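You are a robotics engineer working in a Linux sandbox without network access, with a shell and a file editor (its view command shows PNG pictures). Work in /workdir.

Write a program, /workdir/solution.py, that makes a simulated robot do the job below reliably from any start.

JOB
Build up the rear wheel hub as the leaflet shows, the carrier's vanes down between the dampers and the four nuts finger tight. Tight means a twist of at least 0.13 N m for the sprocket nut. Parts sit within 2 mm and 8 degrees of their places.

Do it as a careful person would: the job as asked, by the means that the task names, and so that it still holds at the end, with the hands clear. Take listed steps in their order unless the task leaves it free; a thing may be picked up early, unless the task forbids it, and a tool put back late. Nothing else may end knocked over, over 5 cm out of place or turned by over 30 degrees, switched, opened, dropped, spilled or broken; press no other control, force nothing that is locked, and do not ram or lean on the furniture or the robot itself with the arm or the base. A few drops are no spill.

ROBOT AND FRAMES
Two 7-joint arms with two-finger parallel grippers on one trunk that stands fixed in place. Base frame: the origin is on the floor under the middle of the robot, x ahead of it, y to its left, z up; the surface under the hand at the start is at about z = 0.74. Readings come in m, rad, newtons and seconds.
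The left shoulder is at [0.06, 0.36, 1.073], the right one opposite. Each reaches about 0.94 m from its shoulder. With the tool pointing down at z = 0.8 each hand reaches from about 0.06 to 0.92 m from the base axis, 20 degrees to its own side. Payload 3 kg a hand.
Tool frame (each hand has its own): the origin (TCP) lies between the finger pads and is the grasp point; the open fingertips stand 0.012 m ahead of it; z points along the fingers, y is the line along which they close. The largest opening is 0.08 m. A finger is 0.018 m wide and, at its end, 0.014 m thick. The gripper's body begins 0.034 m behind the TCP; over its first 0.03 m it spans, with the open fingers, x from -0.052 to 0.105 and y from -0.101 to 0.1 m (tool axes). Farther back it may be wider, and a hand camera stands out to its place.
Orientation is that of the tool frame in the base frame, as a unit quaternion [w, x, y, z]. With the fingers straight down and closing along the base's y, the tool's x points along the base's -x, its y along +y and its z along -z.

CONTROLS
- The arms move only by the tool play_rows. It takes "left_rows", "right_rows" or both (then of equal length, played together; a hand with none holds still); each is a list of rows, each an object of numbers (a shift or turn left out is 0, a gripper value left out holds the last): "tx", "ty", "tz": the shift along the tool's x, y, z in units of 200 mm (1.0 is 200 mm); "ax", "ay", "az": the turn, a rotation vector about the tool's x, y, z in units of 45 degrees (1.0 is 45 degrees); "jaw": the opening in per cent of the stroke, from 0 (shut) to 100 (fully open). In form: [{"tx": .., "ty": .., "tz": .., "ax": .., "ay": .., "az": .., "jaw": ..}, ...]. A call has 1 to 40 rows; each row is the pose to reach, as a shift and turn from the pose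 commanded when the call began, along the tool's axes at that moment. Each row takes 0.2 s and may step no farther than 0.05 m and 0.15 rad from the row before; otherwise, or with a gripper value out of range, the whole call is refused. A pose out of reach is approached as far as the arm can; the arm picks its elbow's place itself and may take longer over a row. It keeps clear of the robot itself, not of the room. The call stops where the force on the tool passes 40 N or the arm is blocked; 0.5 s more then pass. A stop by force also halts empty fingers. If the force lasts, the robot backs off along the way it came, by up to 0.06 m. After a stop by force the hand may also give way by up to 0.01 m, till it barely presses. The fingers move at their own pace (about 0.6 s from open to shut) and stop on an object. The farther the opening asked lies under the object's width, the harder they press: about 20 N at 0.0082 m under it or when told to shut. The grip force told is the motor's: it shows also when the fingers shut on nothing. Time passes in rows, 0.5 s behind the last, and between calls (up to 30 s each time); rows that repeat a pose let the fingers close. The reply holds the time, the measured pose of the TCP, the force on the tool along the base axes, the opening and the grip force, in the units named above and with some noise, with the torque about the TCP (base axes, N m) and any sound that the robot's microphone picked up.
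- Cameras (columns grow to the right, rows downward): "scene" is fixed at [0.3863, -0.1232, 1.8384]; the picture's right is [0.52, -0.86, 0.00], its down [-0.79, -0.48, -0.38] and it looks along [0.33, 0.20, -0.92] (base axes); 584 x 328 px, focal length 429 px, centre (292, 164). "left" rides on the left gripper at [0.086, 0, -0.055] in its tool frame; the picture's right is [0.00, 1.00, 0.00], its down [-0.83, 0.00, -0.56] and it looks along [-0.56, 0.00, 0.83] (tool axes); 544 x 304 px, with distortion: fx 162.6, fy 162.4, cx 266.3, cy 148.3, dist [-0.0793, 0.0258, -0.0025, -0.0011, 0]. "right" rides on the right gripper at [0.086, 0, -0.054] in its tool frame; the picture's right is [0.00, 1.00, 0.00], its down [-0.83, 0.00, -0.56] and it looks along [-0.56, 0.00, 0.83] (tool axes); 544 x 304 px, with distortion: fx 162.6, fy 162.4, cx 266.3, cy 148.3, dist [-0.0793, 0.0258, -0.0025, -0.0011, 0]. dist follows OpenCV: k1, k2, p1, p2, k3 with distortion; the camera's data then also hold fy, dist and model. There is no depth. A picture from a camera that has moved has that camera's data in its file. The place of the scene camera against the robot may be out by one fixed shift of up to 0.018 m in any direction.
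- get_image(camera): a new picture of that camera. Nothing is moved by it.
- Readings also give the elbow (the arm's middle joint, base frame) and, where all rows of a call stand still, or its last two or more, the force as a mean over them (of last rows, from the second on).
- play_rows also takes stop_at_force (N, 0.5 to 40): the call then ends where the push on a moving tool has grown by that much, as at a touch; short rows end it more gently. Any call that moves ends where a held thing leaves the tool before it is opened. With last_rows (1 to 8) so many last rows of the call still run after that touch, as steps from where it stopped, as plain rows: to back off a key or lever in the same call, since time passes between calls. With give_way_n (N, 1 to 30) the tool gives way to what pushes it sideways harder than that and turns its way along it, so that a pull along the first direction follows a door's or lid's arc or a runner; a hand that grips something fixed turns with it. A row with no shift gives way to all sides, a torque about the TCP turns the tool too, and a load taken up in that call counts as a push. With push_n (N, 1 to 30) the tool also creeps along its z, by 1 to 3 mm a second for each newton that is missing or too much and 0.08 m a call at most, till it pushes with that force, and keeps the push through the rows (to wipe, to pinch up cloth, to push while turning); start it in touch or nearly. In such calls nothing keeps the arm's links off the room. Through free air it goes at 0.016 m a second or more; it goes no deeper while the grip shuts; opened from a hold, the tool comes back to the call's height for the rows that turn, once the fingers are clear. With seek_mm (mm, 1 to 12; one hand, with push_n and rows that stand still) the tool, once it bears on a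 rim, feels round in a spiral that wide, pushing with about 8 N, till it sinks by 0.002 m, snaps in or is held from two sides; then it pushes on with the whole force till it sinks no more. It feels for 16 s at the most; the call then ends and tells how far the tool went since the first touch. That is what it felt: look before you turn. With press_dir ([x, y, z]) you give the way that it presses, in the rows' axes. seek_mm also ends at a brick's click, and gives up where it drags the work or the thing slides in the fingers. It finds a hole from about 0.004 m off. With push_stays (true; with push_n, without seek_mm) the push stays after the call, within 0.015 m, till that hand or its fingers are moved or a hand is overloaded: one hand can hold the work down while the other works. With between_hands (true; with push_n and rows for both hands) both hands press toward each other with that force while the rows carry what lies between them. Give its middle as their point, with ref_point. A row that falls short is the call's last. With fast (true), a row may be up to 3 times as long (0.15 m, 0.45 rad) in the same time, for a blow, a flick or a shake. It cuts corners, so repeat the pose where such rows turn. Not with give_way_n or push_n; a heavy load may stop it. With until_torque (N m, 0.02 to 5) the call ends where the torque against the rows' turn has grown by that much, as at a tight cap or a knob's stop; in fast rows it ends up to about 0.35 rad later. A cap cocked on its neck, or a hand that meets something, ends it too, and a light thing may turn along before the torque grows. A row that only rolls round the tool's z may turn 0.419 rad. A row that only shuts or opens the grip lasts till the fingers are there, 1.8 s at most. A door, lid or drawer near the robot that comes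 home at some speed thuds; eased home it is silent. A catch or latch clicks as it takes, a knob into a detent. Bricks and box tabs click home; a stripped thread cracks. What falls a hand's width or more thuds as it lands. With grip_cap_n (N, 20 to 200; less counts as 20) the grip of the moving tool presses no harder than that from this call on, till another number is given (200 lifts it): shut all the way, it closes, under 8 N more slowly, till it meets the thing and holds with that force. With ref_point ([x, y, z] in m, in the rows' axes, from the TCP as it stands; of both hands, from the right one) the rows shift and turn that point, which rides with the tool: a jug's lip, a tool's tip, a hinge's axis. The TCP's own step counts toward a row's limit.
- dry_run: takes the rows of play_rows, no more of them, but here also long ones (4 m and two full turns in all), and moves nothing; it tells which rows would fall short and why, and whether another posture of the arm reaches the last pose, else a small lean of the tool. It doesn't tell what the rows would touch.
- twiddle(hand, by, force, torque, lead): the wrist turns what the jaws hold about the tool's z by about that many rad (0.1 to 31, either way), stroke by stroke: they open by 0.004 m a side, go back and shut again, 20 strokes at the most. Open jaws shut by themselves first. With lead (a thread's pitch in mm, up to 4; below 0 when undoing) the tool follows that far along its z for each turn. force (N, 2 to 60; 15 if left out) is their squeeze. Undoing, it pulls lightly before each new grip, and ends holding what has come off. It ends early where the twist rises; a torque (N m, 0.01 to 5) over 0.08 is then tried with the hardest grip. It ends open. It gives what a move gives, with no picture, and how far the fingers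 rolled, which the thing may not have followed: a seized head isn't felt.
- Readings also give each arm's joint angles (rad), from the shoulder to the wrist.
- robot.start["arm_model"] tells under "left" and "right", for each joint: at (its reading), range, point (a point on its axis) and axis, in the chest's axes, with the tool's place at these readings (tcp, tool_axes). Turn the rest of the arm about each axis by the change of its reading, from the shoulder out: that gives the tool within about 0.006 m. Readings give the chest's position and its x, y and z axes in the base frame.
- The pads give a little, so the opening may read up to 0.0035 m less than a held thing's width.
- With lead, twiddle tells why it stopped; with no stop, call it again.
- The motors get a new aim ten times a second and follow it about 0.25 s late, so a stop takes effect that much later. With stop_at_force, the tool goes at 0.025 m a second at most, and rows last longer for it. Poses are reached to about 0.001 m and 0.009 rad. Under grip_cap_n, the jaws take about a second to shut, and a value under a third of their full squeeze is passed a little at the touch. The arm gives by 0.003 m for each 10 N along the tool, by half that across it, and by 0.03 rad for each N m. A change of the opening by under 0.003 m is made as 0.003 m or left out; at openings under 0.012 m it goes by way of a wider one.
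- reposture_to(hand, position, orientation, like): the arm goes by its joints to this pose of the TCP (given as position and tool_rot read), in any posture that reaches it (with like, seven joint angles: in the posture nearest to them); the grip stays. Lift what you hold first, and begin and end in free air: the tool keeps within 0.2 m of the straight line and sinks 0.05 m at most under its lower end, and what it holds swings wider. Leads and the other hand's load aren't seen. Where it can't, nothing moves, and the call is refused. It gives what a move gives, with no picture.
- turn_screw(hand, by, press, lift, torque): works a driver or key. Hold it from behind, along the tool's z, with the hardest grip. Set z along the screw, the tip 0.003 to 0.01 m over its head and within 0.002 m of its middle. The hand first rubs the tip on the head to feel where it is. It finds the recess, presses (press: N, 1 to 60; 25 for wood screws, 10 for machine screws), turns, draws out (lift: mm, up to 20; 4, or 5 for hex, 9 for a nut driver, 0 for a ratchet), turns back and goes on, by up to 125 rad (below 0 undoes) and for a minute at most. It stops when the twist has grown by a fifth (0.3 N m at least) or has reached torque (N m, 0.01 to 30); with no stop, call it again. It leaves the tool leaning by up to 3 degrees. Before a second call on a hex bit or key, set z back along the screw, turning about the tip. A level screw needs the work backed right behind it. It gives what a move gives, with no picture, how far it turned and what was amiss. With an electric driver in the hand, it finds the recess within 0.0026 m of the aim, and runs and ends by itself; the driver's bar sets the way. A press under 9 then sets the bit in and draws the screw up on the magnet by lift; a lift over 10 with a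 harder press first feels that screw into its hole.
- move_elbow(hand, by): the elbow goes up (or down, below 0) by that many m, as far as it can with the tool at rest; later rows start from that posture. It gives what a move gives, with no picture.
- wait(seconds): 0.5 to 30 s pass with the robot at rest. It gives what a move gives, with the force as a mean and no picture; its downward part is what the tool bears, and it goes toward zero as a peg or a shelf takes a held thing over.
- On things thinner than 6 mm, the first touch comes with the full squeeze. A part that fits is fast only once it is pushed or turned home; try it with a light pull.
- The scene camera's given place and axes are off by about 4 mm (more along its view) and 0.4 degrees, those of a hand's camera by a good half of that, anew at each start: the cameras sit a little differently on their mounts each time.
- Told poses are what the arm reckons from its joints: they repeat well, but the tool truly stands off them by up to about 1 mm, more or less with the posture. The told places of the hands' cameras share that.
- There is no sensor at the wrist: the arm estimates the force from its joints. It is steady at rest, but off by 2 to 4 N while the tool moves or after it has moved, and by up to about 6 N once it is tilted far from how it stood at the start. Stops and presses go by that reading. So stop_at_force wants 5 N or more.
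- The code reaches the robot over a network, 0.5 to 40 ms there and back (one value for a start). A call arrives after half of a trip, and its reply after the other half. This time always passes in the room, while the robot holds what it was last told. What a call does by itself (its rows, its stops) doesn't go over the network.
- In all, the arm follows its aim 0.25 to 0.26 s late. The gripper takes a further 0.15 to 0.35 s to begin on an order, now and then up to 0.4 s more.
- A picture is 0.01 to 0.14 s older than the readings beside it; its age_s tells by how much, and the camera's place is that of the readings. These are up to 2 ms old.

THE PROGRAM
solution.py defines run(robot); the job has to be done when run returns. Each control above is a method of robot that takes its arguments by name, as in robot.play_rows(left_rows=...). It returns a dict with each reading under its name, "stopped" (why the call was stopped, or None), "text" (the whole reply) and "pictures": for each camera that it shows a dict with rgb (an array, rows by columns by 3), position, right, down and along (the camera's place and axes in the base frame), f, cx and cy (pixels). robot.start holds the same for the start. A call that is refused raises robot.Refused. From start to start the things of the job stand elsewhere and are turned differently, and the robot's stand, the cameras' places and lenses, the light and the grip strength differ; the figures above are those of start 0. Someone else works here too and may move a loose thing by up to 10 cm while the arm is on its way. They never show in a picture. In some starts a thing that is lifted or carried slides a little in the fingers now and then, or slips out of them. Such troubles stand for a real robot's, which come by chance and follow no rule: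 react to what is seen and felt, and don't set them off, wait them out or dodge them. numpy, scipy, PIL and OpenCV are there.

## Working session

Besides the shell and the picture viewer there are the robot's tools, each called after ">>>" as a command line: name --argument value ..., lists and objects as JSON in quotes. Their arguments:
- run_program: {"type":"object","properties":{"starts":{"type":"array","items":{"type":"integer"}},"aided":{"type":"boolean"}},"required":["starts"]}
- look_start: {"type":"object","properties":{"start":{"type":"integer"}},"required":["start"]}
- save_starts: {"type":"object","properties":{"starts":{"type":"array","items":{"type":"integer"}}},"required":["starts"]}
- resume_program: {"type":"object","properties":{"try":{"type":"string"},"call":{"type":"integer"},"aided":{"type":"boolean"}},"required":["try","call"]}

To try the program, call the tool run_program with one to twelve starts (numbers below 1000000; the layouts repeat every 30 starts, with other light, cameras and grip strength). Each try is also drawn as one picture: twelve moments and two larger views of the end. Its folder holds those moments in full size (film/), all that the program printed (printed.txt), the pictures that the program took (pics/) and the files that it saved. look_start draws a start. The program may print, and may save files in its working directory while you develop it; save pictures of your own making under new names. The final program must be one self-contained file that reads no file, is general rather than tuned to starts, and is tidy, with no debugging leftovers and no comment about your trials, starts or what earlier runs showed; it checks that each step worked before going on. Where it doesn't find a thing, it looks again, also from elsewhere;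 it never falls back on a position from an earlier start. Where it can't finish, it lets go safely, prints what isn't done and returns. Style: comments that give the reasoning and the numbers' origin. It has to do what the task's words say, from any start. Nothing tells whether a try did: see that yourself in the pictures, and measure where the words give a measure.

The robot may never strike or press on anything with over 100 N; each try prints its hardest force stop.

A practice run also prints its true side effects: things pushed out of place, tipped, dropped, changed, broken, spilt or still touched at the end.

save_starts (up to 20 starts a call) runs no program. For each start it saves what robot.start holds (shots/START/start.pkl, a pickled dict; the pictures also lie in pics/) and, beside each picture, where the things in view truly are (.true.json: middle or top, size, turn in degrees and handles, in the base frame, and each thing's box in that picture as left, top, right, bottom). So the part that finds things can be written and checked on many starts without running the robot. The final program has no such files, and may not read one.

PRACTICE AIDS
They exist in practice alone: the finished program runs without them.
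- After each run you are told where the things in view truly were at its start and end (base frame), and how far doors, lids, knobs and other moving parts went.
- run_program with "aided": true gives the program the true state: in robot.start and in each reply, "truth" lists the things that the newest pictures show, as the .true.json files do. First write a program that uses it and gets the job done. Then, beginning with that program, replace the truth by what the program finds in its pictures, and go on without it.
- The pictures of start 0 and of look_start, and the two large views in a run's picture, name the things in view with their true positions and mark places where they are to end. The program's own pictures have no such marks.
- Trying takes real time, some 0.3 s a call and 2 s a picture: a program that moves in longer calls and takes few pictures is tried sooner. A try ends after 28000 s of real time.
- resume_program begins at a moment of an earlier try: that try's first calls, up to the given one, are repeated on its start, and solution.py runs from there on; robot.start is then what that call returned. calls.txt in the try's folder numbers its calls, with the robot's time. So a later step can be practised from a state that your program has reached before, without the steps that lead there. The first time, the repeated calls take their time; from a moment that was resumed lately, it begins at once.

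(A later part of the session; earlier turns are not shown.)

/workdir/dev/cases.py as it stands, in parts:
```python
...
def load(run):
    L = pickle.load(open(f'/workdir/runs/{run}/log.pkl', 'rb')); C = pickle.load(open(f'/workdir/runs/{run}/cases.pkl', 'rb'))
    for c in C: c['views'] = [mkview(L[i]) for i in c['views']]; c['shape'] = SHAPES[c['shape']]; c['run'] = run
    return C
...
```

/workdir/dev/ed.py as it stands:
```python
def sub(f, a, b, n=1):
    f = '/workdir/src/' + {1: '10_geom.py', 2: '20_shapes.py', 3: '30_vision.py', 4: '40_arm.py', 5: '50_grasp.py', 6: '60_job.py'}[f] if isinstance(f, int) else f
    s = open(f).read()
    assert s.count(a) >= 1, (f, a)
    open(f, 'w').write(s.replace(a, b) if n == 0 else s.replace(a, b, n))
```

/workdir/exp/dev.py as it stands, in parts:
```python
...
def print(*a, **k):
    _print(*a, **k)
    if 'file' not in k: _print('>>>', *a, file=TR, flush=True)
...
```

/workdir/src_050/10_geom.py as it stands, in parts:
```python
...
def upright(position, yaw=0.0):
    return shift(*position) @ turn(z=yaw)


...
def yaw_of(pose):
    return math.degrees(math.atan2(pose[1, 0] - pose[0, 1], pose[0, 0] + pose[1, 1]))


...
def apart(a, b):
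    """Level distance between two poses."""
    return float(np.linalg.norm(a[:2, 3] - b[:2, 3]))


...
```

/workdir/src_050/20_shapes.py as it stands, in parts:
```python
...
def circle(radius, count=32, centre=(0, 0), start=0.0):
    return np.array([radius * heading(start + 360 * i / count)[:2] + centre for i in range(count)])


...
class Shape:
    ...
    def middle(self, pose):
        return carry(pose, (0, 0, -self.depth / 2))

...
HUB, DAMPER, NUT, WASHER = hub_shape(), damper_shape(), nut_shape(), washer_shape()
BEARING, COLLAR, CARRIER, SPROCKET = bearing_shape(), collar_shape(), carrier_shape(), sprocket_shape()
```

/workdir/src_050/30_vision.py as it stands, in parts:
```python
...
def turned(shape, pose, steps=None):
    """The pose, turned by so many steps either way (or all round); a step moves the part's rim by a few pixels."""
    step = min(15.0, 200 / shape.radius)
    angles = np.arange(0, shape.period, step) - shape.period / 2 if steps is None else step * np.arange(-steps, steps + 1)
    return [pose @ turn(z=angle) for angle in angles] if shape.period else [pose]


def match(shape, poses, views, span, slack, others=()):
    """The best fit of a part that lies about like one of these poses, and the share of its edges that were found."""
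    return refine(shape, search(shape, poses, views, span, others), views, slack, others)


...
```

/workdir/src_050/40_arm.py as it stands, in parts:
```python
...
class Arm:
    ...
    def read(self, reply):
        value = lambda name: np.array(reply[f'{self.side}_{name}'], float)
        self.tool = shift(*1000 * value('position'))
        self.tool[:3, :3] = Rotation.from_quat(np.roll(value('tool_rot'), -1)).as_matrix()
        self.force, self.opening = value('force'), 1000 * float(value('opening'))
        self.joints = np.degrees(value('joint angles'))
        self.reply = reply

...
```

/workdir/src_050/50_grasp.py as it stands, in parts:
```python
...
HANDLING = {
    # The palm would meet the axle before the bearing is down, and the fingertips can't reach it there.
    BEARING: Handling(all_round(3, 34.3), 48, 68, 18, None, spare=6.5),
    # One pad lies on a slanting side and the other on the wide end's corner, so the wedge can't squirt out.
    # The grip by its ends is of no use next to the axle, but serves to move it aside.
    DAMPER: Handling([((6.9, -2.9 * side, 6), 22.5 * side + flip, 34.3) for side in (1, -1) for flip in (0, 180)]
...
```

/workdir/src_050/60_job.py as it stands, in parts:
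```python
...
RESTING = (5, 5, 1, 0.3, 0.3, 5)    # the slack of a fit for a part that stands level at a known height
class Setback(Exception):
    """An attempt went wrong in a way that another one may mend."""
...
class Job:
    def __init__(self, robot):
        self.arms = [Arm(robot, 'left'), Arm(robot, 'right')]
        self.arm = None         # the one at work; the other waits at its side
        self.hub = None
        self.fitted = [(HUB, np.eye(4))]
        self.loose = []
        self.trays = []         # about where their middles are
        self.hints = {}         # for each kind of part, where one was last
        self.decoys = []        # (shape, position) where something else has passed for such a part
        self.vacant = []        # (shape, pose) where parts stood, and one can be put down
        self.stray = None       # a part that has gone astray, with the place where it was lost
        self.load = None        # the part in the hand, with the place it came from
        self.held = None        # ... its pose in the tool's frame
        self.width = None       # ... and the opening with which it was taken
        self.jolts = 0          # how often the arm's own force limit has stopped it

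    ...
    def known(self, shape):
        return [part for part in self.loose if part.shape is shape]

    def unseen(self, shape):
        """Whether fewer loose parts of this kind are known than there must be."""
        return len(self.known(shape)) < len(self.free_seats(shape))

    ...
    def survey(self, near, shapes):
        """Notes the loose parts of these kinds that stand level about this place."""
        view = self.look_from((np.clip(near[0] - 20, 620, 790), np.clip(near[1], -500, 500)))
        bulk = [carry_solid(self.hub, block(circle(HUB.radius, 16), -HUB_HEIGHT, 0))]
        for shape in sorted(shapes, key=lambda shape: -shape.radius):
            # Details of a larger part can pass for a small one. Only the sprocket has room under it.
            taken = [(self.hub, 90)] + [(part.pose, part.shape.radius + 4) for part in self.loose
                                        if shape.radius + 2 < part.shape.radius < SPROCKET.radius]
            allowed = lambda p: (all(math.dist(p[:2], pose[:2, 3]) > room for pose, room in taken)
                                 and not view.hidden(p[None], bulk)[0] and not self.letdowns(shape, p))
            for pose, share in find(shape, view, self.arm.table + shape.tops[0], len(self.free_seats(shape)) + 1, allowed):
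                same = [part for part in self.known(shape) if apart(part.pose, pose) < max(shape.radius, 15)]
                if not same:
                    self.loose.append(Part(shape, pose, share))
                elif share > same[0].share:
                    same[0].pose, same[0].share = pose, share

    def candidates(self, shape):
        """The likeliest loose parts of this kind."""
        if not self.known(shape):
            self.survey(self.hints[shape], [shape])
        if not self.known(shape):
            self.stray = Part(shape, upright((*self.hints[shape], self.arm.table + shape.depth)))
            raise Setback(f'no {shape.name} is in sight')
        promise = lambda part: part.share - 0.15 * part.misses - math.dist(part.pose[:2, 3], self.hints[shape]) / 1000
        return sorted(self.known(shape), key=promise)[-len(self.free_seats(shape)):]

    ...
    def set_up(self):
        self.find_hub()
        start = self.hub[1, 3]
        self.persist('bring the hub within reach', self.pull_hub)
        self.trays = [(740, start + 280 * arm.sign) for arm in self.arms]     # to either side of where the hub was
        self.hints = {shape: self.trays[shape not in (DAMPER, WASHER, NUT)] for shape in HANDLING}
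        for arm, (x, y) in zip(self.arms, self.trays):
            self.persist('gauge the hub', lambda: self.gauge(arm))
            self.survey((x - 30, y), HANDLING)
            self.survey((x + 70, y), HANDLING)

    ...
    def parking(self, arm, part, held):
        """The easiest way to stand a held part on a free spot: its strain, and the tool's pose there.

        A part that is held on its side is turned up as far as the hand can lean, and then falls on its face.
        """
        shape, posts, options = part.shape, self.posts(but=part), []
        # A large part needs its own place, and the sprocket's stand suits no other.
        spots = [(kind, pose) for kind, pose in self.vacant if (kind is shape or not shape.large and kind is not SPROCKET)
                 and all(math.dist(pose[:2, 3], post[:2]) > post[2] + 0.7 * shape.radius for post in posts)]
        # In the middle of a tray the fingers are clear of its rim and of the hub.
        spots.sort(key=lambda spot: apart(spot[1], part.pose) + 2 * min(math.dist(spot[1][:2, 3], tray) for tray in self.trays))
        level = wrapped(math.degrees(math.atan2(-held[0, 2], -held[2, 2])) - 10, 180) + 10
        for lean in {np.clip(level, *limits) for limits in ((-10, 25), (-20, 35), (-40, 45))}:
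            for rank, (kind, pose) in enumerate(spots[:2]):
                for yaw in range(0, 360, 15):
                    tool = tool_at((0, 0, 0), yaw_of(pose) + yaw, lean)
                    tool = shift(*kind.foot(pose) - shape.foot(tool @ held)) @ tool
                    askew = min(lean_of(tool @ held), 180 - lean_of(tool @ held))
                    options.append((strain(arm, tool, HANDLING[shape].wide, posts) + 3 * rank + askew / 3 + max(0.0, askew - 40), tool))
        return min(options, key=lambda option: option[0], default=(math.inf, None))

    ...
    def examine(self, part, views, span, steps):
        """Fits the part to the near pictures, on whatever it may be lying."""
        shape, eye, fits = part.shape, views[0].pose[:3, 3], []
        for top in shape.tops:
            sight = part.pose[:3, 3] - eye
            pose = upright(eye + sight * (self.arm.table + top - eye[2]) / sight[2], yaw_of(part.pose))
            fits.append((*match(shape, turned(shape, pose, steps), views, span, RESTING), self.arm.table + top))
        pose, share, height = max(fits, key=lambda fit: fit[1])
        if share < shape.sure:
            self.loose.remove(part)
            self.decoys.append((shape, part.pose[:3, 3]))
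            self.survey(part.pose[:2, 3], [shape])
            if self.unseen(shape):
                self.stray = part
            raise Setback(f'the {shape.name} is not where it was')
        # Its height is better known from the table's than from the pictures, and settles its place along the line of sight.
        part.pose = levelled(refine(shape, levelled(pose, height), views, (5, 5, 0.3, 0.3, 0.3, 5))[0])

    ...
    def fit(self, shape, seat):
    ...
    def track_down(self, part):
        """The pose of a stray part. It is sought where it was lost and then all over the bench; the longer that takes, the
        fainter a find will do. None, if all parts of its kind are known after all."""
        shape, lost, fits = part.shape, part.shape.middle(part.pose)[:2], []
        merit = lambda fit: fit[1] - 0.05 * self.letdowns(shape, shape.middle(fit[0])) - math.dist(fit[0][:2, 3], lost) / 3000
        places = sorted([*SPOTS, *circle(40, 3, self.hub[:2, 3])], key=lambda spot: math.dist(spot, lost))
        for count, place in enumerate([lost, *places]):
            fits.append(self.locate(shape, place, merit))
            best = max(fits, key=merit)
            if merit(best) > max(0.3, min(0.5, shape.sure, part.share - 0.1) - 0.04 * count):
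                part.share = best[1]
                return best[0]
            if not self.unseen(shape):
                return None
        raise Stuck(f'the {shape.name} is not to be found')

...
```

View /workdir/tmp/a.png

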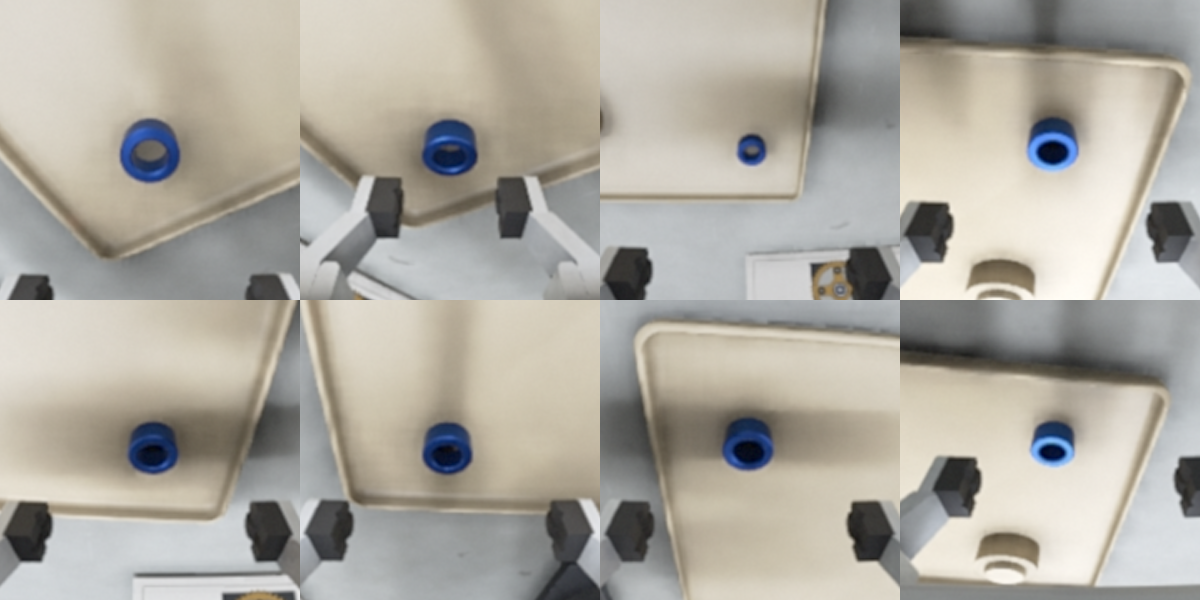

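```bash
cd /workdir; sed -n 1,119p runs/051_start80/trace.txt | cut -c1-150 | grep 'look\|fit#' | tail -62; python - <<'E'
import pickle, numpy as np
S=pickle.load(open('/workdir/runs/051_start80/states.pkl','rb'))
for c in (59,342,364,383):
    print(c,[(n,np.round(p[:3,3]).tolist(),round(s,2)) for n,p,s,*_ in S[c]['loose'] if n in('washer','collar','nut')], S[c]['hints']['washer'])
E
cat src/30_vision.py | sed -n 150,286p
```

```text
   fit#7 hub calibrate [1, 2, 3] [ 839.13 -103.64  804.19] yaw 42.07 lean [-0.23 -0.06] q 0.57
 look 4 look_from call 21
   fit#8 hub find [4] [ 640.   -106.03  804.3 ] yaw -4.15 lean [-0.17  0.11] q 0.73
 look 5 calibrate call 24
 look 6 calibrate call 26
 look 7 calibrate call 28
 look 8 calibrate call 30
   fit#9 hub fit_mount [5] [ 640.93 -107.13  803.53] yaw -4.32 lean [-0.06  0.37] q 0.74
   fit#10 hub fit_mount [6] [ 637.44 -108.24  803.95] yaw -4.36 lean [ 0.06 -0.02] q 0.74
   fit#11 hub fit_mount [7] [ 636.75 -104.59  803.87] yaw -4.11 lean [-0.03 -0.13] q 0.78
   fit#12 hub fit_mount [8] [ 640.14 -103.74  804.11] yaw -4.27 lean [0.11 0.05] q 0.76
   fit#13 hub calibrate [5, 6, 7, 8] [ 638.8  -105.92  803.1 ] yaw -4.32 lean [0.06 0.08] q 0.75
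   fit#14 hub calibrate [5, 6, 7, 8] [ 638.85 -105.92  803.13] yaw 40.09 lean [0.24 0.09] q 0.59
 look 9 look_from call 38
   fit#22 damper find [9] [695.56 109.35 765.46] yaw 6.62 lean [-0.02  0.01] q 1.00
   fit#23 damper find [9] [695.54  39.85 765.12] yaw -2.16 lean [-0.01 -0.01] q 1.00
   fit#24 damper find [9] [695.62 178.5  765.72] yaw -6.34 lean [-0.03 -0.  ] q 1.00
   fit#25 damper find [9] [626.21  41.01 766.27] yaw -1.82 lean [-0.02  0.01] q 1.00
   fit#26 damper find [9] [626.41 109.92 766.47] yaw 6.57 lean [-0.    0.02] q 1.00
   fit#27 damper find [9] [695.39 247.11 766.63] yaw -0.72 lean [-0.02  0.  ] q 1.00
   fit#28 damper find [9] [626.52 178.99 767.51] yaw -6.24 lean [-0.03  0.01] q 0.91
   fit#29 damper find [9] [626.65 247.01 768.63] yaw -0.14 lean [ 0.03 -0.01] q 0.88
   fit#55 washer find [9] [762.02 221.4  754.1 ] yaw 0.00 lean [-0.02 -0.01] q 0.48
   fit#56 washer find [9] [824.82 234.02 754.12] yaw 0.00 lean [ 0.03 -0.  ] q 0.56
   fit#57 washer find [9] [824.36 173.6  754.17] yaw 0.00 lean [ 0.03 -0.01] q 0.52
   fit#60 washer find [9] [824.09 114.33 754.56] yaw 0.01 lean [ 0.03 -0.02] q 0.58
   fit#65 nut find [9] [763.69 113.56 754.26] yaw -0.60 lean [ 0.02 -0.01] q 0.63
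   fit#67 nut find [9] [764.14 174.23 753.79] yaw 2.36 lean [0.02 0.  ] q 0.63
   fit#68 nut find [9] [763.69  52.46 753.98] yaw 1.61 lean [ 0.01 -0.01] q 0.70
 look 10 look_from call 40
   fit#85 damper find [10] [694.26 109.96 765.88] yaw 6.87 lean [0.01 0.04] q 1.00
   fit#86 damper find [10] [694.47 179.   767.86] yaw -6.14 lean [-0. -0.] q 1.00
   fit#87 damper find [10] [694.01  41.07 765.96] yaw -1.96 lean [-0.  0.] q 1.00
   fit#88 damper find [10] [694.61 247.28 766.8 ] yaw 0.04 lean [-0.03 -0.02] q 1.00
   fit#114 washer find [10] [822.8  233.76 755.25] yaw 0.00 lean [-0.02 -0.01] q 0.65
   fit#118 washer find [10] [824.25 173.38 754.66] yaw 0.01 lean [-0.01 -0.01] q 0.56
   fit#125 nut find [10] [762.49  53.47 753.83] yaw -0.11 lean [ 0.   -0.01] q 0.70
   fit#126 nut find [10] [766.14 222.81 753.26] yaw -29.52 lean [ 0.01 -0.01] q 0.75
   fit#127 nut find [10] [762.23 174.49 755.01] yaw -0.72 lean [ 0.02 -0.01] q 0.83
   fit#128 nut find [10] [762.22 114.31 754.47] yaw -2.58 lean [ 0.01 -0.01] q 0.83
 look 11 calibrate call 43
 look 12 calibrate call 45
 look 13 calibrate call 47
 look 14 calibrate call 49
   fit#138 hub fit_mount [11] [ 639.78 -106.11  804.64] yaw -4.05 lean [-0.08 -0.27] q 0.75
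   fit#139 hub fit_mount [12] [ 639.54 -106.23  804.72] yaw -4.19 lean [0.19 0.44] q 0.72
   fit#140 hub fit_mount [13] [ 639.95 -106.27  804.88] yaw -4.10 lean [-0.19  0.33] q 0.80
   fit#141 hub fit_mount [14] [ 640.13 -106.19  804.63] yaw -3.88 lean [-0.36  0.02] q 0.77
   fit#142 hub calibrate [11, 12, 13, 14] [ 639.86 -106.17  806.48] yaw -4.03 lean [-0.11  0.09] q 0.76
   fit#143 hub calibrate [11, 12, 13, 14] [ 639.84 -106.18  806.45] yaw 41.06 lean [-0.1   0.03] q 0.56
 look 15 look_from call 57
   fit#144 sprocket find [15] [ 786.01 -467.58  770.69] yaw 0.03 lean [0.   0.07] q 0.92
   fit#146 carrier find [15] [ 656.42 -336.45  767.69] yaw 0.40 lean [ 0.18 -0.17] q 0.71
   fit#173 bearing find [15] [ 632.52 -534.17  757.1 ] yaw -0.02 lean [-0.03 -0.03] q 1.00
   fit#177 collar find [15] [ 821.68 -310.25  757.39] yaw 0.01 lean [ 0.01 -0.01] q 0.82
   fit#184 washer find [15] [ 827.02 -308.74  754.67] yaw -0.00 lean [0.04 0.01] q 0.50
   fit#189 washer find [15] [ 826.15 -439.8   755.6 ] yaw -0.00 lean [-0.02  0.01] q 0.42
 look 16 look_from call 59
   fit#210 sprocket find [16] [ 786.57 -468.07  770.39] yaw 0.03 lean [-0.01  0.13] q 0.94
   fit#212 carrier find [16] [ 656.25 -336.52  767.98] yaw -0.38 lean [ 0.19 -0.06] q 0.67
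   fit#239 collar find [16] [ 820.53 -310.63  758.22] yaw 1.01 lean [-0.03 -0.02] q 0.83
   fit#246 washer find [16] [ 819.86 -311.7   754.06] yaw -0.01 lean [0.04 0.03] q 0.44
59 [('washer', [823.0, 234.0, 755.0], np.float64(0.65)), ('washer', [824.0, 173.0, 755.0], np.float64(0.56)), ('washer', [824.0, 114.0, 755.0], np.float64(0.58)), ('nut', [762.0, 114.0, 754.0], np.float64(0.83)), ('nut', [762.0, 174.0, 755.0], np.float64(0.83)), ('nut', [764.0, 52.0, 754.0], np.float64(0.7)), ('nut', [766.0, 223.0, 753.0], np.float64(0.75)), ('collar', [821.0, -311.0, 758.0], np.float64(0.83)), ('washer', [820.0, -312.0, 754.0], np.float64(0.44))] (740, np.float64(174.24133357357096))
342 [('washer', [823.0, 234.0, 755.0], np.float64(0.65)), ('washer', [824.0, 173.0, 755.0], np.float64(0.56)), ('washer', [824.0, 114.0, 755.0], np.float64(0.58)), ('nut', [762.0, 114.0, 754.0], np.float64(0.83)), ('nut', [762.0, 174.0, 755.0], np.float64(0.83)), ('nut', [764.0, 52.0, 754.0], np.float64(0.7)), ('nut', [766.0, 223.0, 753.0], np.float64(0.75)), ('collar', [821.0, -311.0, 758.0], np.float64(0.83)), ('washer', [820.0, -312.0, 754.0], np.float64(0.44))] (740, np.float64(174.24133357357096))
364 [('washer', [824.0, 173.0, 755.0], np.float64(0.56)), ('washer', [824.0, 114.0, 755.0], np.float64(0.58)), ('nut', [762.0, 114.0, 754.0], np.float64(0.83)), ('nut', [762.0, 174.0, 755.0], np.float64(0.83)), ('nut', [764.0, 52.0, 754.0], np.float64(0.7)), ('nut', [766.0, 223.0, 753.0], np.float64(0.75)), ('collar', [821.0, -311.0, 758.0], np.float64(0.83)), ('washer', [820.0, -312.0, 754.0], np.float64(0.44))] [824.44134391 234.8176185 ]
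383 [('washer', [824.0, 114.0, 755.0], np.float64(0.58)), ('nut', [762.0, 114.0, 754.0], np.float64(0.83)), ('nut', [762.0, 174.0, 755.0], np.float64(0.83)), ('nut', [764.0, 52.0, 754.0], np.float64(0.7)), ('nut', [766.0, 223.0, 753.0], np.float64(0.75)), ('collar', [821.0, -311.0, 758.0], np.float64(0.83)), ('washer', [820.0, -312.0, 754.0], np.float64(0.44))] [824.78112939 174.88421641]
        for view in views:
            points, inward = view.edges_of(shape, pose, others)
            every = 1 + len(points) // 200
            points, inward = points[::every], inward[::every]
            if len(points):
                pixels = view.project(points + shifts[:, None])
                sides = [view.sample(pixels + k * inward, shape.tone).reshape(pixels[..., 0].size, -1) for k in (-0.7, 0, 0.7)]
                slope = view.slope(np.stack(sides, 1), shape.tone).reshape(pixels.shape[:2])
                score += np.tanh(slope / (2 * EDGE_FULL)).sum(1)
                count += len(points)
        score /= max(count, 20)
        if score.max() > best_score:
            best, best_score = shift(*shifts[score.argmax()]) @ pose, score.max()
    return best


def turned(shape, pose, steps=None):
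    """The pose, turned by so many steps either way (or all round); a step moves the part's rim by a few pixels."""
    step = min(15.0, 200 / shape.radius)
    angles = np.arange(0, shape.period, step) - shape.period / 2 if steps is None else step * np.arange(-steps, steps + 1)
    return [pose @ turn(z=angle) for angle in angles] if shape.period else [pose]


def match(shape, poses, views, span, slack, others=()):
    """The best fit of a part that lies about like one of these poses, and the share of its edges that were found."""
    return refine(shape, search(shape, poses, views, span, others), views, slack, others)


def identify(shape, *how):
    """That fit, or None if the pictures don't show such a part."""
    pose, share = match(shape, *how)
    return pose if share >= shape.sure else None


def mark_scores(mark, view, grid, others=()):
    """How well the picture shows the mark at each point of a level grid.

    The picture is laid flat on the grid, where the mark is the same circles everywhere.
    """
    pixels, pitch = view.project(grid), math.dist(grid[0, 0], grid[0, 1])
    shown = view.novel(pixels) & ~view.hidden(grid.reshape(-1, 3), others).reshape(grid.shape[:2])
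    along_x, along_y = np.gradient(view.sample(pixels, mark.tone), axis=(0, 1))
    slope = along_x + 1j * along_y
    # Steep slopes all count alike. On metal a slope is squared, which drops its sign.
    power = 2 if mark.tone is None else 1
    field = shown * (slope ** power).mean(-1) / ((abs(slope) ** power).mean(-1) + 16)
    half = int((max(map(abs, mark.radii)) + 3 * mark.blur) / pitch)
    steps = np.arange(-half, half + 1) * pitch
    at = steps[:, None] + 1j * steps
    kernel = sum(np.exp(-0.5 * ((abs(at) - abs(r)) / mark.blur) ** 2) * (-np.sign(r) * np.exp(1j * np.angle(at))) ** power / abs(r)
                 for r in mark.radii)
    kernel /= abs(kernel).sum()
    return sum(cv2.filter2D(np.float32(part(field)), -1, np.float32(part(kernel)), borderType=cv2.BORDER_CONSTANT)
               for part in (np.real, np.imag))


def peaks(grid, scores, window, least):
    """The points over the bench at which the scores peak, the highest first."""
    best = (scores == maximum_filter(scores, window)) & (scores > least) & (grid[..., 0] > BENCH[0] - 30) & (grid[..., 0] < BENCH[1])
    return grid[best][np.argsort(-scores[best])]


def sightings(shape, view, top, pitch=1.25):
    """Places where the picture may show the part standing with its top at this height."""
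    xs, ys = np.arange(BENCH[0] - 70, BENCH[1] + 70, pitch), view.pose[1, 3] + np.arange(-330, 330, pitch)
    grid = np.stack(np.meshgrid(xs, ys, top - shape.mark.level, indexing='ij'), -1)[:, :, 0]
    return peaks(grid, mark_scores(shape.mark, view, grid), 13, 0.07) + shape.mark.level * UP


def has_hue(shape, pose, view):
    rings = [np.c_[circle(radius), np.zeros(32)] for radius in (2.0, 0.8 * shape.radius, 2 * shape.radius)]
    return shape.hue is None or shape.hue(*np.median(view.sample(view.project(carry(pose, rings))), axis=1).clip(1))


def find(shape, view, top, count, allowed, yaw=0.0, others=()):
    """Up to count such parts in the picture, at the places that are allowed, as (pose, share of edges found)."""
    found = []
    for position in [p for p in sightings(shape, view, top) if allowed(p)][:2 * count + 3]:
        if len(found) < count and all(math.dist(position[:2], pose[:2, 3]) > shape.radius for pose, _ in found):
            span = 3 + min(shape.radius, 24) / 4
            pose, share = match(shape, turned(shape, upright(position, yaw)), [view], span, (5, 5, 2, 0.3, 0.3, 10), others)
            if share >= shape.mark.sure and has_hue(shape, pose, view):
                found.append((levelled(pose), share))
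    return found


def leads(shape, views, around, heights, others):
    """Places about this one where the pictures agree that such a part may have its middle, however it lies."""
    blur = max(shape.mark.blur, shape.radius / 8)
    steps = np.arange(-100 - shape.radius, 100 + shape.radius, min(blur, 3))
    grid = np.stack(np.meshgrid(around[0] + steps, around[1] + steps, np.arange(*heights, 3.0), indexing='ij'), -1)
    mark = replace(shape.mark, blur=blur)
    scores = [sum(mark_scores(mark, view, layer, others) for view in views) / len(views) for layer in np.moveaxis(grid, 2, 0)]
    return peaks(grid, np.stack(scores, -1), 7, 0.02)


def attitudes(shape):
    """Turns, 30 degrees apart or less, into all the ways in which a part may lie. Small parts look the same upside down."""
    return [turn(z=toward) @ turn(y=lean) @ turn(z=spin) for lean in np.linspace(0, shape.steepest, 4)
            for toward in np.linspace(0, 360, 1 + round(11 * math.sin(math.radians(lean * 90 / shape.steepest))), endpoint=False)
            for spin in np.arange(0, shape.period or 1, 15 if shape.large else 30)]


def roughly(shape, pose, views):
    """How much the part would stand out along its outline, shifted to where it does so most; and that pose."""
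    steps = np.linspace(-1, 1, 5) * min(shape.radius / 2, 11)
    shifts = np.stack(np.meshgrid(steps, steps, steps), -1).reshape(-1, 3)
    score, count = np.zeros(len(shifts)), 0
    for view in views:
        points, inward = view.edges_of(shape, pose)
        every = 1 + len(points) // 40
        if len(points):
            moves = view.project(pose[:3, 3] + shifts) - view.project(pose[:3, 3])
            pixels, across = view.project(points[::every]) + moves[:, None], inward[::every] * min(shape.radius / 6, 5)
            rise = view.sample(pixels + across, shape.tone) - view.sample(pixels - across, shape.tone)
            slope = abs(rise).mean(-1) if shape.tone is None else rise[..., 0]
            score += (np.tanh(slope / (2 * EDGE_FULL)) * view.novel(pixels)).sum(1)
            count += len(across)
    return score.max() / max(count, 40), shift(*shifts[score.argmax()]) @ pose


def match_tumbled(shape, middle, views, others, guesses=()):
    """The best fit of a part that lies anyhow with its middle about there, and the share of its edges that were found."""
    def in_sight(pose):
        """A few edges match anywhere, so a pose counts for less if much of it would be hidden."""
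        whole = len(views) * max(len(view.edges_of(shape, pose)[0]) for view in views)
        return min(1.0, sum(len(view.edges_of(shape, pose, others)[0]) for view in views) / (0.8 * whole + 1))

    starts = [roughly(shape, shift(*middle) @ attitude @ shift(z=shape.depth / 2), views) for attitude in attitudes(shape)]
    poses = [pose for _, pose in sorted(starts, key=lambda start: -start[0]) if not shape.overlaps(pose, others)]
    slack, reaches = (8, 8, 8, 30, 30, 30), (7, 6, 5, 4, 3, 2.5, 2, 1.5, 1.2, 1.2)
    fits = [refine(shape, pose, views, slack, others, reaches) for pose in poses[:10]]
    fits += [refine(shape, pose, views, slack, others) for pose in guesses]
    fits = [(pose if lean_of(pose) < 90 else pose @ shift(z=-shape.depth) @ turn(x=180), share) for pose, share in fits]
    fits = [(pose, share * in_sight(pose)) for pose, share in fits
            if lean_of(pose) < shape.steepest + 15 and not shape.overlaps(pose, others)]
    return max(fits, key=lambda fit: fit[1], default=(starts[0][1], 0.0))
```

```bash
cd /workdir; sed -n 828,1110p runs/051_start80/trace.txt | cut -c1-150 | grep 'tumbled\|>>>\|rough\|lower\|op [0-9.]*/[1-9]' | awk '{q=$NF; if ($0 !~ /tumbled/ || q+0>=0.36) print}' | head -60; cat > dev/surv.py <<'E'
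import pickle, glob, numpy as np, re, sys
for d in sorted(glob.glob('/workdir/runs/0[3-9][0-9]_start*')):
    try: S=pickle.load(open(d+'/states.pkl','rb'))
    except Exception: continue
    if not S or not 50<min(S)<90: continue
    s=S[min(S)]; L=s['loose']; nut=[p for n,p,*_ in L if n=='nut']
    W=[(p[:3,3],q) for n,p,q,*_ in L if n=='washer']
    hub=s['hub'][1,3]
    true=[q for p,q in W if p[0]>795 and p[1]>hub+60]
    print(d[-11:], 'true', np.round(sorted(true),2), 'false', [(np.round(p[:2]).tolist(), round(float(q),2)) for p,q in W if not(p[0]>795 and p[1]>hub+60)], {k:sum(n==k for n,*_ in L) for k in ('nut','collar','damper') if sum(n==k for n,*_ in L)!={'nut':4,'collar':1,'damper':8}[k]})
E
python dev/surv.py | cut -c1-200 | tail -50
```

```text
>>> Trying again to fit a washer: the grip on the washer is 0.0 wide
   rough plan cost 30.8 right [ 833. -265.  763.] yaw 74 lean 10 width 21.5 wide 38
   lower -> 11.39
>>> Trying again to fit a washer: the fingers met something by the washer
   fit#1000 washer tumbled 125 [ 867. -272.  751.] -> [ 871.7 -274.1  755.6] lean 40 q 0.41
   fit#1011 washer tumbled 125 [ 922. -213.  742.] -> [ 922.7 -209.9  745.2] lean 31 q 0.38
   fit#1022 washer tumbled 125 [ 835. -254.  751.] -> [ 839.8 -259.3  755.3] lean 51 q 0.39
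   fit#1040 washer tumbled 125 [ 867. -272.  751.] -> [ 871.7 -274.1  755.6] lean 40 q 0.41
   fit#1062 washer tumbled 125 [ 922. -213.  742.] -> [ 922.7 -209.9  745.2] lean 31 q 0.38
   fit#1073 washer tumbled 125 [ 835. -254.  751.] -> [ 839.8 -259.3  755.3] lean 51 q 0.39
   fit#1085 washer tumbled 129 [ 923. -210.  745.] -> [ 922.9 -210.3  745.3] lean 32 q 0.37
   rough plan cost 58.5 right [ 912. -213.  758.] yaw -164 lean 40 width 21.5 wide 38
   lower -> 14.48
>>> Trying again to fit a washer: the fingers met something by the washer
   fit#1096 washer tumbled 133 [ 864. -276.  748.] -> [ 869.8 -271.4  757.4] lean 39 q 0.36
   fit#1107 washer tumbled 133 [ 871. -272.  754.] -> [ 870.7 -273.2  756.9] lean 39 q 0.38
   fit#1156 washer tumbled 133 [ 864. -276.  748.] -> [ 869.8 -271.4  757.4] lean 39 q 0.36
   fit#1167 washer tumbled 133 [ 871. -272.  754.] -> [ 870.7 -273.2  756.9] lean 39 q 0.38
   fit#1201 washer tumbled 137 [ 871. -273.  757.] -> [ 871.4 -273.8  756.2] lean 39 q 0.38
   rough plan cost 40.7 right [ 868. -271.  767.] yaw 143 lean 20 width 21.1 wide 29
  r c604 t1409.5 n3 [ 868.5 -271.   762.7] y143.7 err [0.4 0.4 1.2] F [2.7 3.1 1.6] op 30.0/1 {'stop_at_force': 7}  ['hardest press of base, trunk or 
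   lower -> 1.20
  r c605 t1410.6 n1 [ 868.  -271.   764.2] y144.3 err [-0.5  0.   1.6] F [1.  3.4 3.9] op 11.6/43   ['hardest press of base, trunk or arm so far: 45 N
>>> Trying again to fit a washer: the grip on the washer is 11.6 wide
   fit#1212 washer tumbled 141 [ 815. -317.  757.] -> [ 816.1 -314.   758.7] lean 15 q 0.46
   fit#1228 washer tumbled 141 [ 862. -286.  745.] -> [ 867.6 -290.5  748.6] lean 42 q 0.36
   fit#1261 washer tumbled 141 [ 815. -319.  760.] -> [ 814.3 -318.7  756.5] lean 9 q 0.43
   fit#1274 washer tumbled 141 [ 862. -286.  745.] -> [ 867.6 -290.5  748.6] lean 42 q 0.36
   fit#1285 washer tumbled 141 [ 811. -282.  748.] -> [ 809.  -273.9  745.9] lean 54 q 0.36
   fit#1296 washer tumbled 141 [ 835. -264.  754.] -> [ 826.1 -266.1  747.9] lean 48 q 0.38
   fit#1308 washer tumbled 145 [ 814. -319.  757.] -> [ 816.2 -317.6  759.1] lean 10 q 0.47
   rough plan cost 25.8 right [ 816. -318.  771.] yaw 45 lean 0 width 21.5 wide 38
   lower -> -0.44
  r c637 t1509.9 n1 [ 816.3 -317.8  764.9] y45.0 err [ 0.  -0.  -0.1] F [0.3 0.  0.7] op 24.8/42   ['hardest press of base, trunk or arm so far: 45 N'
  r c638 t1513.7 n15 [ 656.2 -335.5  764.9] y0.5 err [-0.6  0.7  0.2] F [0.4 1.5 1.8] op 24.8/42   ['hardest press of base, trunk or arm so far: 45 N'
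  r c639 t1514.7 n7 [ 656.1 -335.6  764.9] y0.5 err [-0.7  0.6 16.2] F [0.6 1.2 0.3] op 24.8/42 {'stop_at_force': 7} stopped in row 2 (right hand): th
  r c640 t1515.8 n7 [ 656.8 -335.9  764.9] y-0.2 err [-0.   0.3 16.2] F [0.2 1.1 0.7] op 24.8/41 {'stop_at_force': 7} stopped in row 3 (right hand): t
   lower -> 16.19
   fit#1319 washer tumbled 149 [ 657. -336.  760.] -> [ 654.5 -335.8  758.9] lean 13 q 0.44
   fit#1363 washer tumbled 149 [ 641. -261.  754.] -> [ 644.4 -265.3  747.7] lean 58 q 0.60
   fit#1374 washer tumbled 149 [ 657. -336.  760.] -> [ 654.5 -335.8  758.9] lean 13 q 0.44
   fit#1418 washer tumbled 149 [ 641. -261.  754.] -> [ 644.4 -265.3  747.7] lean 58 q 0.60
   fit#1430 washer tumbled 153 [ 644. -265.  748.] -> [ 649.7 -266.   749.3] lean 52 q 0.40
   fit#1441 washer tumbled 157 [ 657. -337.  757.] -> [ 657.1 -334.   759.6] lean 14 q 0.48
   fit#1462 washer tumbled 157 [ 590. -279.  751.] -> [ 584.4 -278.7  756.1] lean 42 q 0.39
   fit#1494 washer tumbled 157 [ 657. -337.  757.] -> [ 657.1 -334.   759.6] lean 14 q 0.48
030_start59 true [0.57 0.67 0.67 0.71] false [] {}
037_start61 true [0.48 0.52 0.56 0.63] false [] {}
037_start62 true [0.65 0.65 0.79 0.87] false [] {}
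037_start67 true [0.6  0.65 0.65 0.81] false [] {}
037_start69 true [0.44 0.48 0.67 0.69] false [([595.0, 275.0], 0.46), ([825.0, -438.0], 0.5)] {}
037_start70 true [0.44 0.62 0.65 0.71] false [] {}
037_start71 true [0.52 0.62 0.67 0.83] false [] {}
037_start72 true [0.65 0.67 0.75 0.75] false [([734.0, -370.0], 0.44)] {}
037_start73 true [0.65 0.65 0.69 0.69] false [] {}
049_start74 true [0.6  0.67 0.71 0.75] false [] {}
049_start75 true [0.63 0.67 0.71 0.88] false [] {}
049_start76 true [0.5  0.58 0.6  0.6 ] false [] {}
049_start77 true [0.42 0.62 0.65 0.67 0.69] false [([819.0, -211.0], 0.5)] {}
049_start78 true [0.42 0.46 0.52 0.63 0.65] false [] {}
049_start79 true [0.62 0.63 0.63 0.77] false [] {'collar': 0}
51_start105 true [0.46 0.58 0.6  0.65] false [] {}
051_start80 true [0.56 0.58 0.65] false [([820.0, -312.0], 0.44)] {}
051_start81 true [0.44 0.52 0.58 0.79] false [([673.0, 560.0], 0.44), ([751.0, 560.0], 0.5), ([820.0, -211.0], 0.44)] {}
051_start82 true [0.48 0.54 0.6  0.62] false [] {}
051_start83 true [0.44 0.5  0.52 0.66] false [] {}
051_start84 true [0.46 0.58 0.67 0.71 0.81] false [] {}
051_start85 true [0.6  0.6  0.62 0.65] false [] {}
051_start86 true [0.69 0.73 0.73 0.77] false [] {}
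051_start87 true [0.6  0.62 0.67 0.69] false [] {}
051_start88 true [0.65 0.65 0.67 0.69] false [] {}
051_start89 true [0.54 0.54 0.58 0.67] false [] {}
051_start90 true [0.58 0.75 0.77 0.79] false [] {'collar': 0}
```

```bash
cd /workdir/dev; cat > e_.py <<'E'
from ed import sub
sub(6, """        self.trays = []         # about where their middles are
        self.hints = {}         # for each kind of part, where one was last
""", """        self.trays = {}         # for each kind of part, about where the middle of its tray is
        self.hints = {}         # ... and where one was last
""")
sub(6, "if shape.radius + 2 < part.shape.radius < SPROCKET.radius]", "if shape.radius + 1.5 < part.shape.radius < SPROCKET.radius]")
sub(6, '''    def candidates(self, shape):
        """The likeliest loose parts of this kind."""
        if not self.known(shape):
            self.survey(self.hints[shape], [shape])
''', '''    def recount(self, shape):
        """Looks for missing parts of this kind where one was last, and then from all round their tray."""
        for near in [self.hints[shape], *circle(85, 4, self.trays[shape], 45)]:
            if self.unseen(shape):
                self.survey(near, [shape])

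    def candidates(self, shape):
        """The likeliest loose parts of this kind."""
        if not self.known(shape):
            self.recount(shape)
''')
sub(6, """        self.trays = [(740, start + 280 * arm.sign) for arm in self.arms]     # to either side of where the hub was
        self.hints = {shape: self.trays[shape not in (DAMPER, WASHER, NUT)] for shape in HANDLING}
        for arm, (x, y) in zip(self.arms, self.trays):
""", """        trays = [(740, start + 280 * arm.sign) for arm in self.arms]      # to either side of where the hub was
        self.trays = {shape: trays[shape not in (DAMPER, WASHER, NUT)] for shape in HANDLING}
        self.hints = dict(self.trays)
        for arm, (x, y) in zip(self.arms, trays):
""")
sub(6, """        spots.sort(key=lambda spot: apart(spot[1], part.pose) + 2 * min(math.dist(spot[1][:2, 3], tray) for tray in self.trays))
""", """        spots.sort(key=lambda spot: apart(spot[1], part.pose) + 2 * math.dist(spot[1][:2, 3], self.trays[spot[0]]))
""")
sub(6, """        for top in shape.tops:
            sight = part.pose[:3, 3] - eye
            pose = upright(eye + sight * (self.arm.table + top - eye[2]) / sight[2], yaw_of(part.pose))
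            fits.append((*match(shape, turned(shape, pose, steps), views, span, RESTING), self.arm.table + top))
        pose, share, height = max(fits, key=lambda fit: fit[1])
        if share < shape.sure:
            self.loose.remove(part)
            self.decoys.append((shape, part.pose[:3, 3]))
            self.survey(part.pose[:2, 3], [shape])
            if self.unseen(shape):
                self.stray = part
            raise Setback(f'the {shape.name} is not where it was')
        # Its height is better known from the table's than from the pictures, and settles its place along the line of sight.
""", """        heights, sight = self.arm.table + np.array(shape.tops), part.pose[:3, 3] - eye
        for height in heights:
            pose = upright(eye + sight * (height - eye[2]) / sight[2], yaw_of(part.pose))
            fits.append(match(shape, turned(shape, pose, steps), views, span, RESTING))
        pose, share = max(fits, key=lambda fit: fit[1])
        if share < shape.sure:
            self.loose.remove(part)
            self.decoys.append((shape, part.pose[:3, 3]))
            if part.share > shape.mark.sure + 0.1:      # a fainter one may never have been there
                self.hints[shape] = part.pose[:2, 3]
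            self.recount(shape)
            if self.unseen(shape):
                self.stray = replace(part, pose=upright((*self.hints[shape], heights[0])), share=1.0)
            raise Setback(f'the {shape.name} is not where it was')
        # Its height is better known from the table's than from the pictures, and settles its place along the line of sight.
        height = heights[abs(heights - pose[2, 3]).argmin()]
""")
sub(6, """            best = max(fits, key=merit)
            if merit(best) > max(0.3, min(0.5, shape.sure, part.share - 0.1) - 0.04 * count):
""", """            best = max(fits, key=merit)
            # What was taken for it before need not be plainer now. Each grasp in vain makes the search go farther.
            again = math.dist(shape.middle(best[0])[:2], lost) < 25
            least = min(0.5, shape.sure, part.share - 0.1 if again else 1) - 0.04 * count / (1 + part.misses)
            if merit(best) > max(0.3, least):
""")
E
python e_.py; cd ..; grep -n 'def circle' -A5 src/10_geom.py; grep -n 'trays' src/*.py exp/*.py dev/*.py | grep -v e_.py
```

```text
src/50_grasp.py:84:    # The trays' rims stand 17 high. The fingers feel their own way past them; the hand's body should keep over them.
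src/60_job.py:61:        self.trays = {}         # for each kind of part, about where the middle of its tray is
src/60_job.py:189:        for near in [self.hints[shape], *circle(85, 4, self.trays[shape], 45)]:
src/60_job.py:309:        trays = [(740, start + 280 * arm.sign) for arm in self.arms]      # to either side of where the hub was
src/60_job.py:310:        self.trays = {shape: trays[shape not in (DAMPER, WASHER, NUT)] for shape in HANDLING}
src/60_job.py:311:        self.hints = dict(self.trays)
src/60_job.py:312:        for arm, (x, y) in zip(self.arms, trays):
src/60_job.py:346:        spots.sort(key=lambda spot: apart(spot[1], part.pose) + 2 * math.dist(spot[1][:2, 3], self.trays[spot[0]]))
exp/dev.py:42:        vacant2=[(s.name, p) for s, p in job.vacant], decoys=[(s.name, p) for s, p in job.decoys], trays=job.trays, arm=job.arm.side, arms=[(inverse(a.told_mount) @ a.mount, a.table, a.parked) for a in job.arms])
exp/dev.py:46:    job.trays = s.get('trays', [(740, job.hub[1, 3] + 280), (740, job.hub[1, 3] - 280)])
```

```bash
cd /workdir; python - <<'E'
s=open('exp/dev.py').read()
s=s.replace("trays=job.trays,","trays=[job.trays[DAMPER], job.trays[COLLAR]],")
s=s.replace("""    job.trays = s.get('trays', [(740, job.hub[1, 3] + 280), (740, job.hub[1, 3] - 280)])
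""","""    trays = s.get('trays', [(740, job.hub[1, 3] + 280), (740, job.hub[1, 3] - 280)]); job.trays = {k: trays[k not in (DAMPER, WASHER, NUT)] for k in HANDLING}
""")
open('exp/dev.py','w').write(s)
E
grep -n 'circle' src/10_geom.py src/20_shapes.py | head -3; grep -A4 'def circle' src/*.py; awk '/== fit collar/{c++} c>=1' runs/051_start90/trace.txt | cut -c1-150 | grep 'look\|fit#\|>>>\|== fit' | head -40; grep -n 'collar' runs/051_start90/trace.txt | head -3;  awk '/== fit collar/{c++} c>=1' runs/049_start79/trace.txt | cut -c1-150 | grep 'look\|fit#\|>>>\|== fit' | head -12
```

```text
src/20_shapes.py:16:def circle(radius, count=32, centre=(0, 0), start=0.0):
src/20_shapes.py:31:    """A circle; with sense 1 the part lies inside it, with -1 outside."""
src/20_shapes.py:34:    return line(circle(inscribed, count, centre)[::sense], z, step=99)
src/20_shapes.py:def circle(radius, count=32, centre=(0, 0), start=0.0):
src/20_shapes.py-    return np.array([radius * heading(start + 360 * i / count)[:2] + centre for i in range(count)])
src/20_shapes.py-
src/20_shapes.py-
src/20_shapes.py-def spun(polygon, angle):
== fit collar [ 0.  0. 51.] call 830 real 1532 loose hub0 bea0 dam0 car0 spr0 was0 nut0 col0
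 look 110 look_from call 834
>>> Trying again to fit a collar: no collar is in sight
 look 111 look_around call 839
 look 112 look_around call 842
 look 113 look_around call 845
 look 114 look_around call 848
   fit#486 collar tumbled 111 [ 791. -268.  748.] -> [ 797.8 -268.   748.2] lean 33 q 0.32
   fit#497 collar tumbled 111 [ 807. -286.  763.] -> [ 799.3 -288.   760. ] lean 78 q 0.17
   fit#508 collar tumbled 111 [ 715. -150.  754.] -> [ 718.1 -147.5  748.2] lean 89 q 0.16
   fit#519 collar tumbled 111 [ 751. -240.  757.] -> [ 753.6 -235.5  756.8] lean 45 q 0.19
   fit#530 collar tumbled 111 [ 743. -222.  748.] -> [ 752.7 -225.5  757.2] lean 44 q 0.16
   fit#541 collar tumbled 111 [ 791. -268.  748.] -> [ 797.8 -268.   748.2] lean 33 q 0.32
   fit#552 collar tumbled 111 [ 807. -286.  763.] -> [ 799.3 -288.   760. ] lean 78 q 0.17
   fit#563 collar tumbled 111 [ 715. -150.  754.] -> [ 718.1 -147.5  748.2] lean 89 q 0.16
   fit#574 collar tumbled 111 [ 751. -240.  757.] -> [ 753.6 -235.5  756.8] lean 45 q 0.19
   fit#585 collar tumbled 111 [ 743. -222.  748.] -> [ 752.7 -225.5  757.2] lean 44 q 0.16
 look 115 look_around call 852
 look 116 look_around call 855
 look 117 look_around call 858
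 look 118 look_around call 861
   fit#597 collar tumbled 115 [ 798. -268.  748.] -> [ 800.7 -263.5  755.5] lean 89 q 0.23
 look 119 look_around call 865
 look 120 look_around call 868
 look 121 look_around call 871
 look 122 look_around call 874
   fit#608 collar tumbled 119 [ 911. -253.  754.] -> [ 913.3 -253.   748.1] lean 2 q 0.60
   fit#619 collar tumbled 119 [ 911. -291.  754.] -> [ 903.  -283.   755.7] lean 85 q 0.19
   fit#630 collar tumbled 119 [ 799. -255.  754.] -> [ 802.  -263.4  755.5] lean 88 q 0.22
   fit#641 collar tumbled 119 [ 911. -311.  754.] -> [ 903.2 -317.5  752.2] lean 85 q 0.17
   fit#652 collar tumbled 119 [ 911. -219.  754.] -> [ 907.6 -226.8  755.7] lean 60 q 0.14
   fit#663 collar tumbled 119 [ 911. -253.  754.] -> [ 913.3 -253.   748.1] lean 2 q 0.60
   fit#674 collar tumbled 119 [ 911. -291.  754.] -> [ 903.  -283.   755.7] lean 85 q 0.19
   fit#685 collar tumbled 119 [ 799. -255.  754.] -> [ 802.  -263.4  755.5] lean 88 q 0.22
   fit#696 collar tumbled 119 [ 911. -311.  754.] -> [ 903.2 -317.5  752.2] lean 85 q 0.17
   fit#707 collar tumbled 119 [ 911. -219.  754.] -> [ 907.6 -226.8  755.7] lean 60 q 0.14
 look 123 look_around call 878
 look 124 look_around call 881
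 look 125 look_around call 884
 look 126 look_around call 887
1234:== fit collar [ 0.  0. 51.] call 830 real 1532 loose hub0 bea0 dam0 car0 spr0 was0 nut0 col0
1239:>>> Trying again to fit a collar: no collar is in sight
1254:   fit#486 collar tumbled 111 [ 791. -268.  748.] -> [ 797.8 -268.   748.2] lean 33 q 0.32
== fit collar [ 0.  0. 51.] call 755 real 1401 loose hub0 bea0 dam0 car0 spr0 was0 nut0 col0
 look 101 look_from call 759
   fit#438 collar find [101] [ 840.56 -381.35  757.04] yaw 1.07 lean [ 0.02 -0.02] q 0.81
 look 102 take call 761
   fit#439 collar examine [102] [ 837.08 -381.45  758.15] yaw 1.28 lean [-0.08 -0.02] q 0.91
   fit#440 collar examine [102] [ 838.41 -381.41  755.65] yaw 1.25 lean [-0.05 -0.01] q 0.80
 look 103 take call 763
   fit#441 collar examine [102, 103] [ 836.95 -381.36  758.36] yaw 2.33 lean [-0.18  0.01] q 0.88
   fit#442 collar examine [102, 103] [ 837.47 -381.33  757.68] yaw 2.01 lean [-0.14  0.  ] q 0.85
 look 104 take call 768
   fit#443 collar see_load [104] [-0.08 -0.16  0.14] yaw 0.00 lean [-0.39  0.03] q 0.88
 look 105 sight call 771
```

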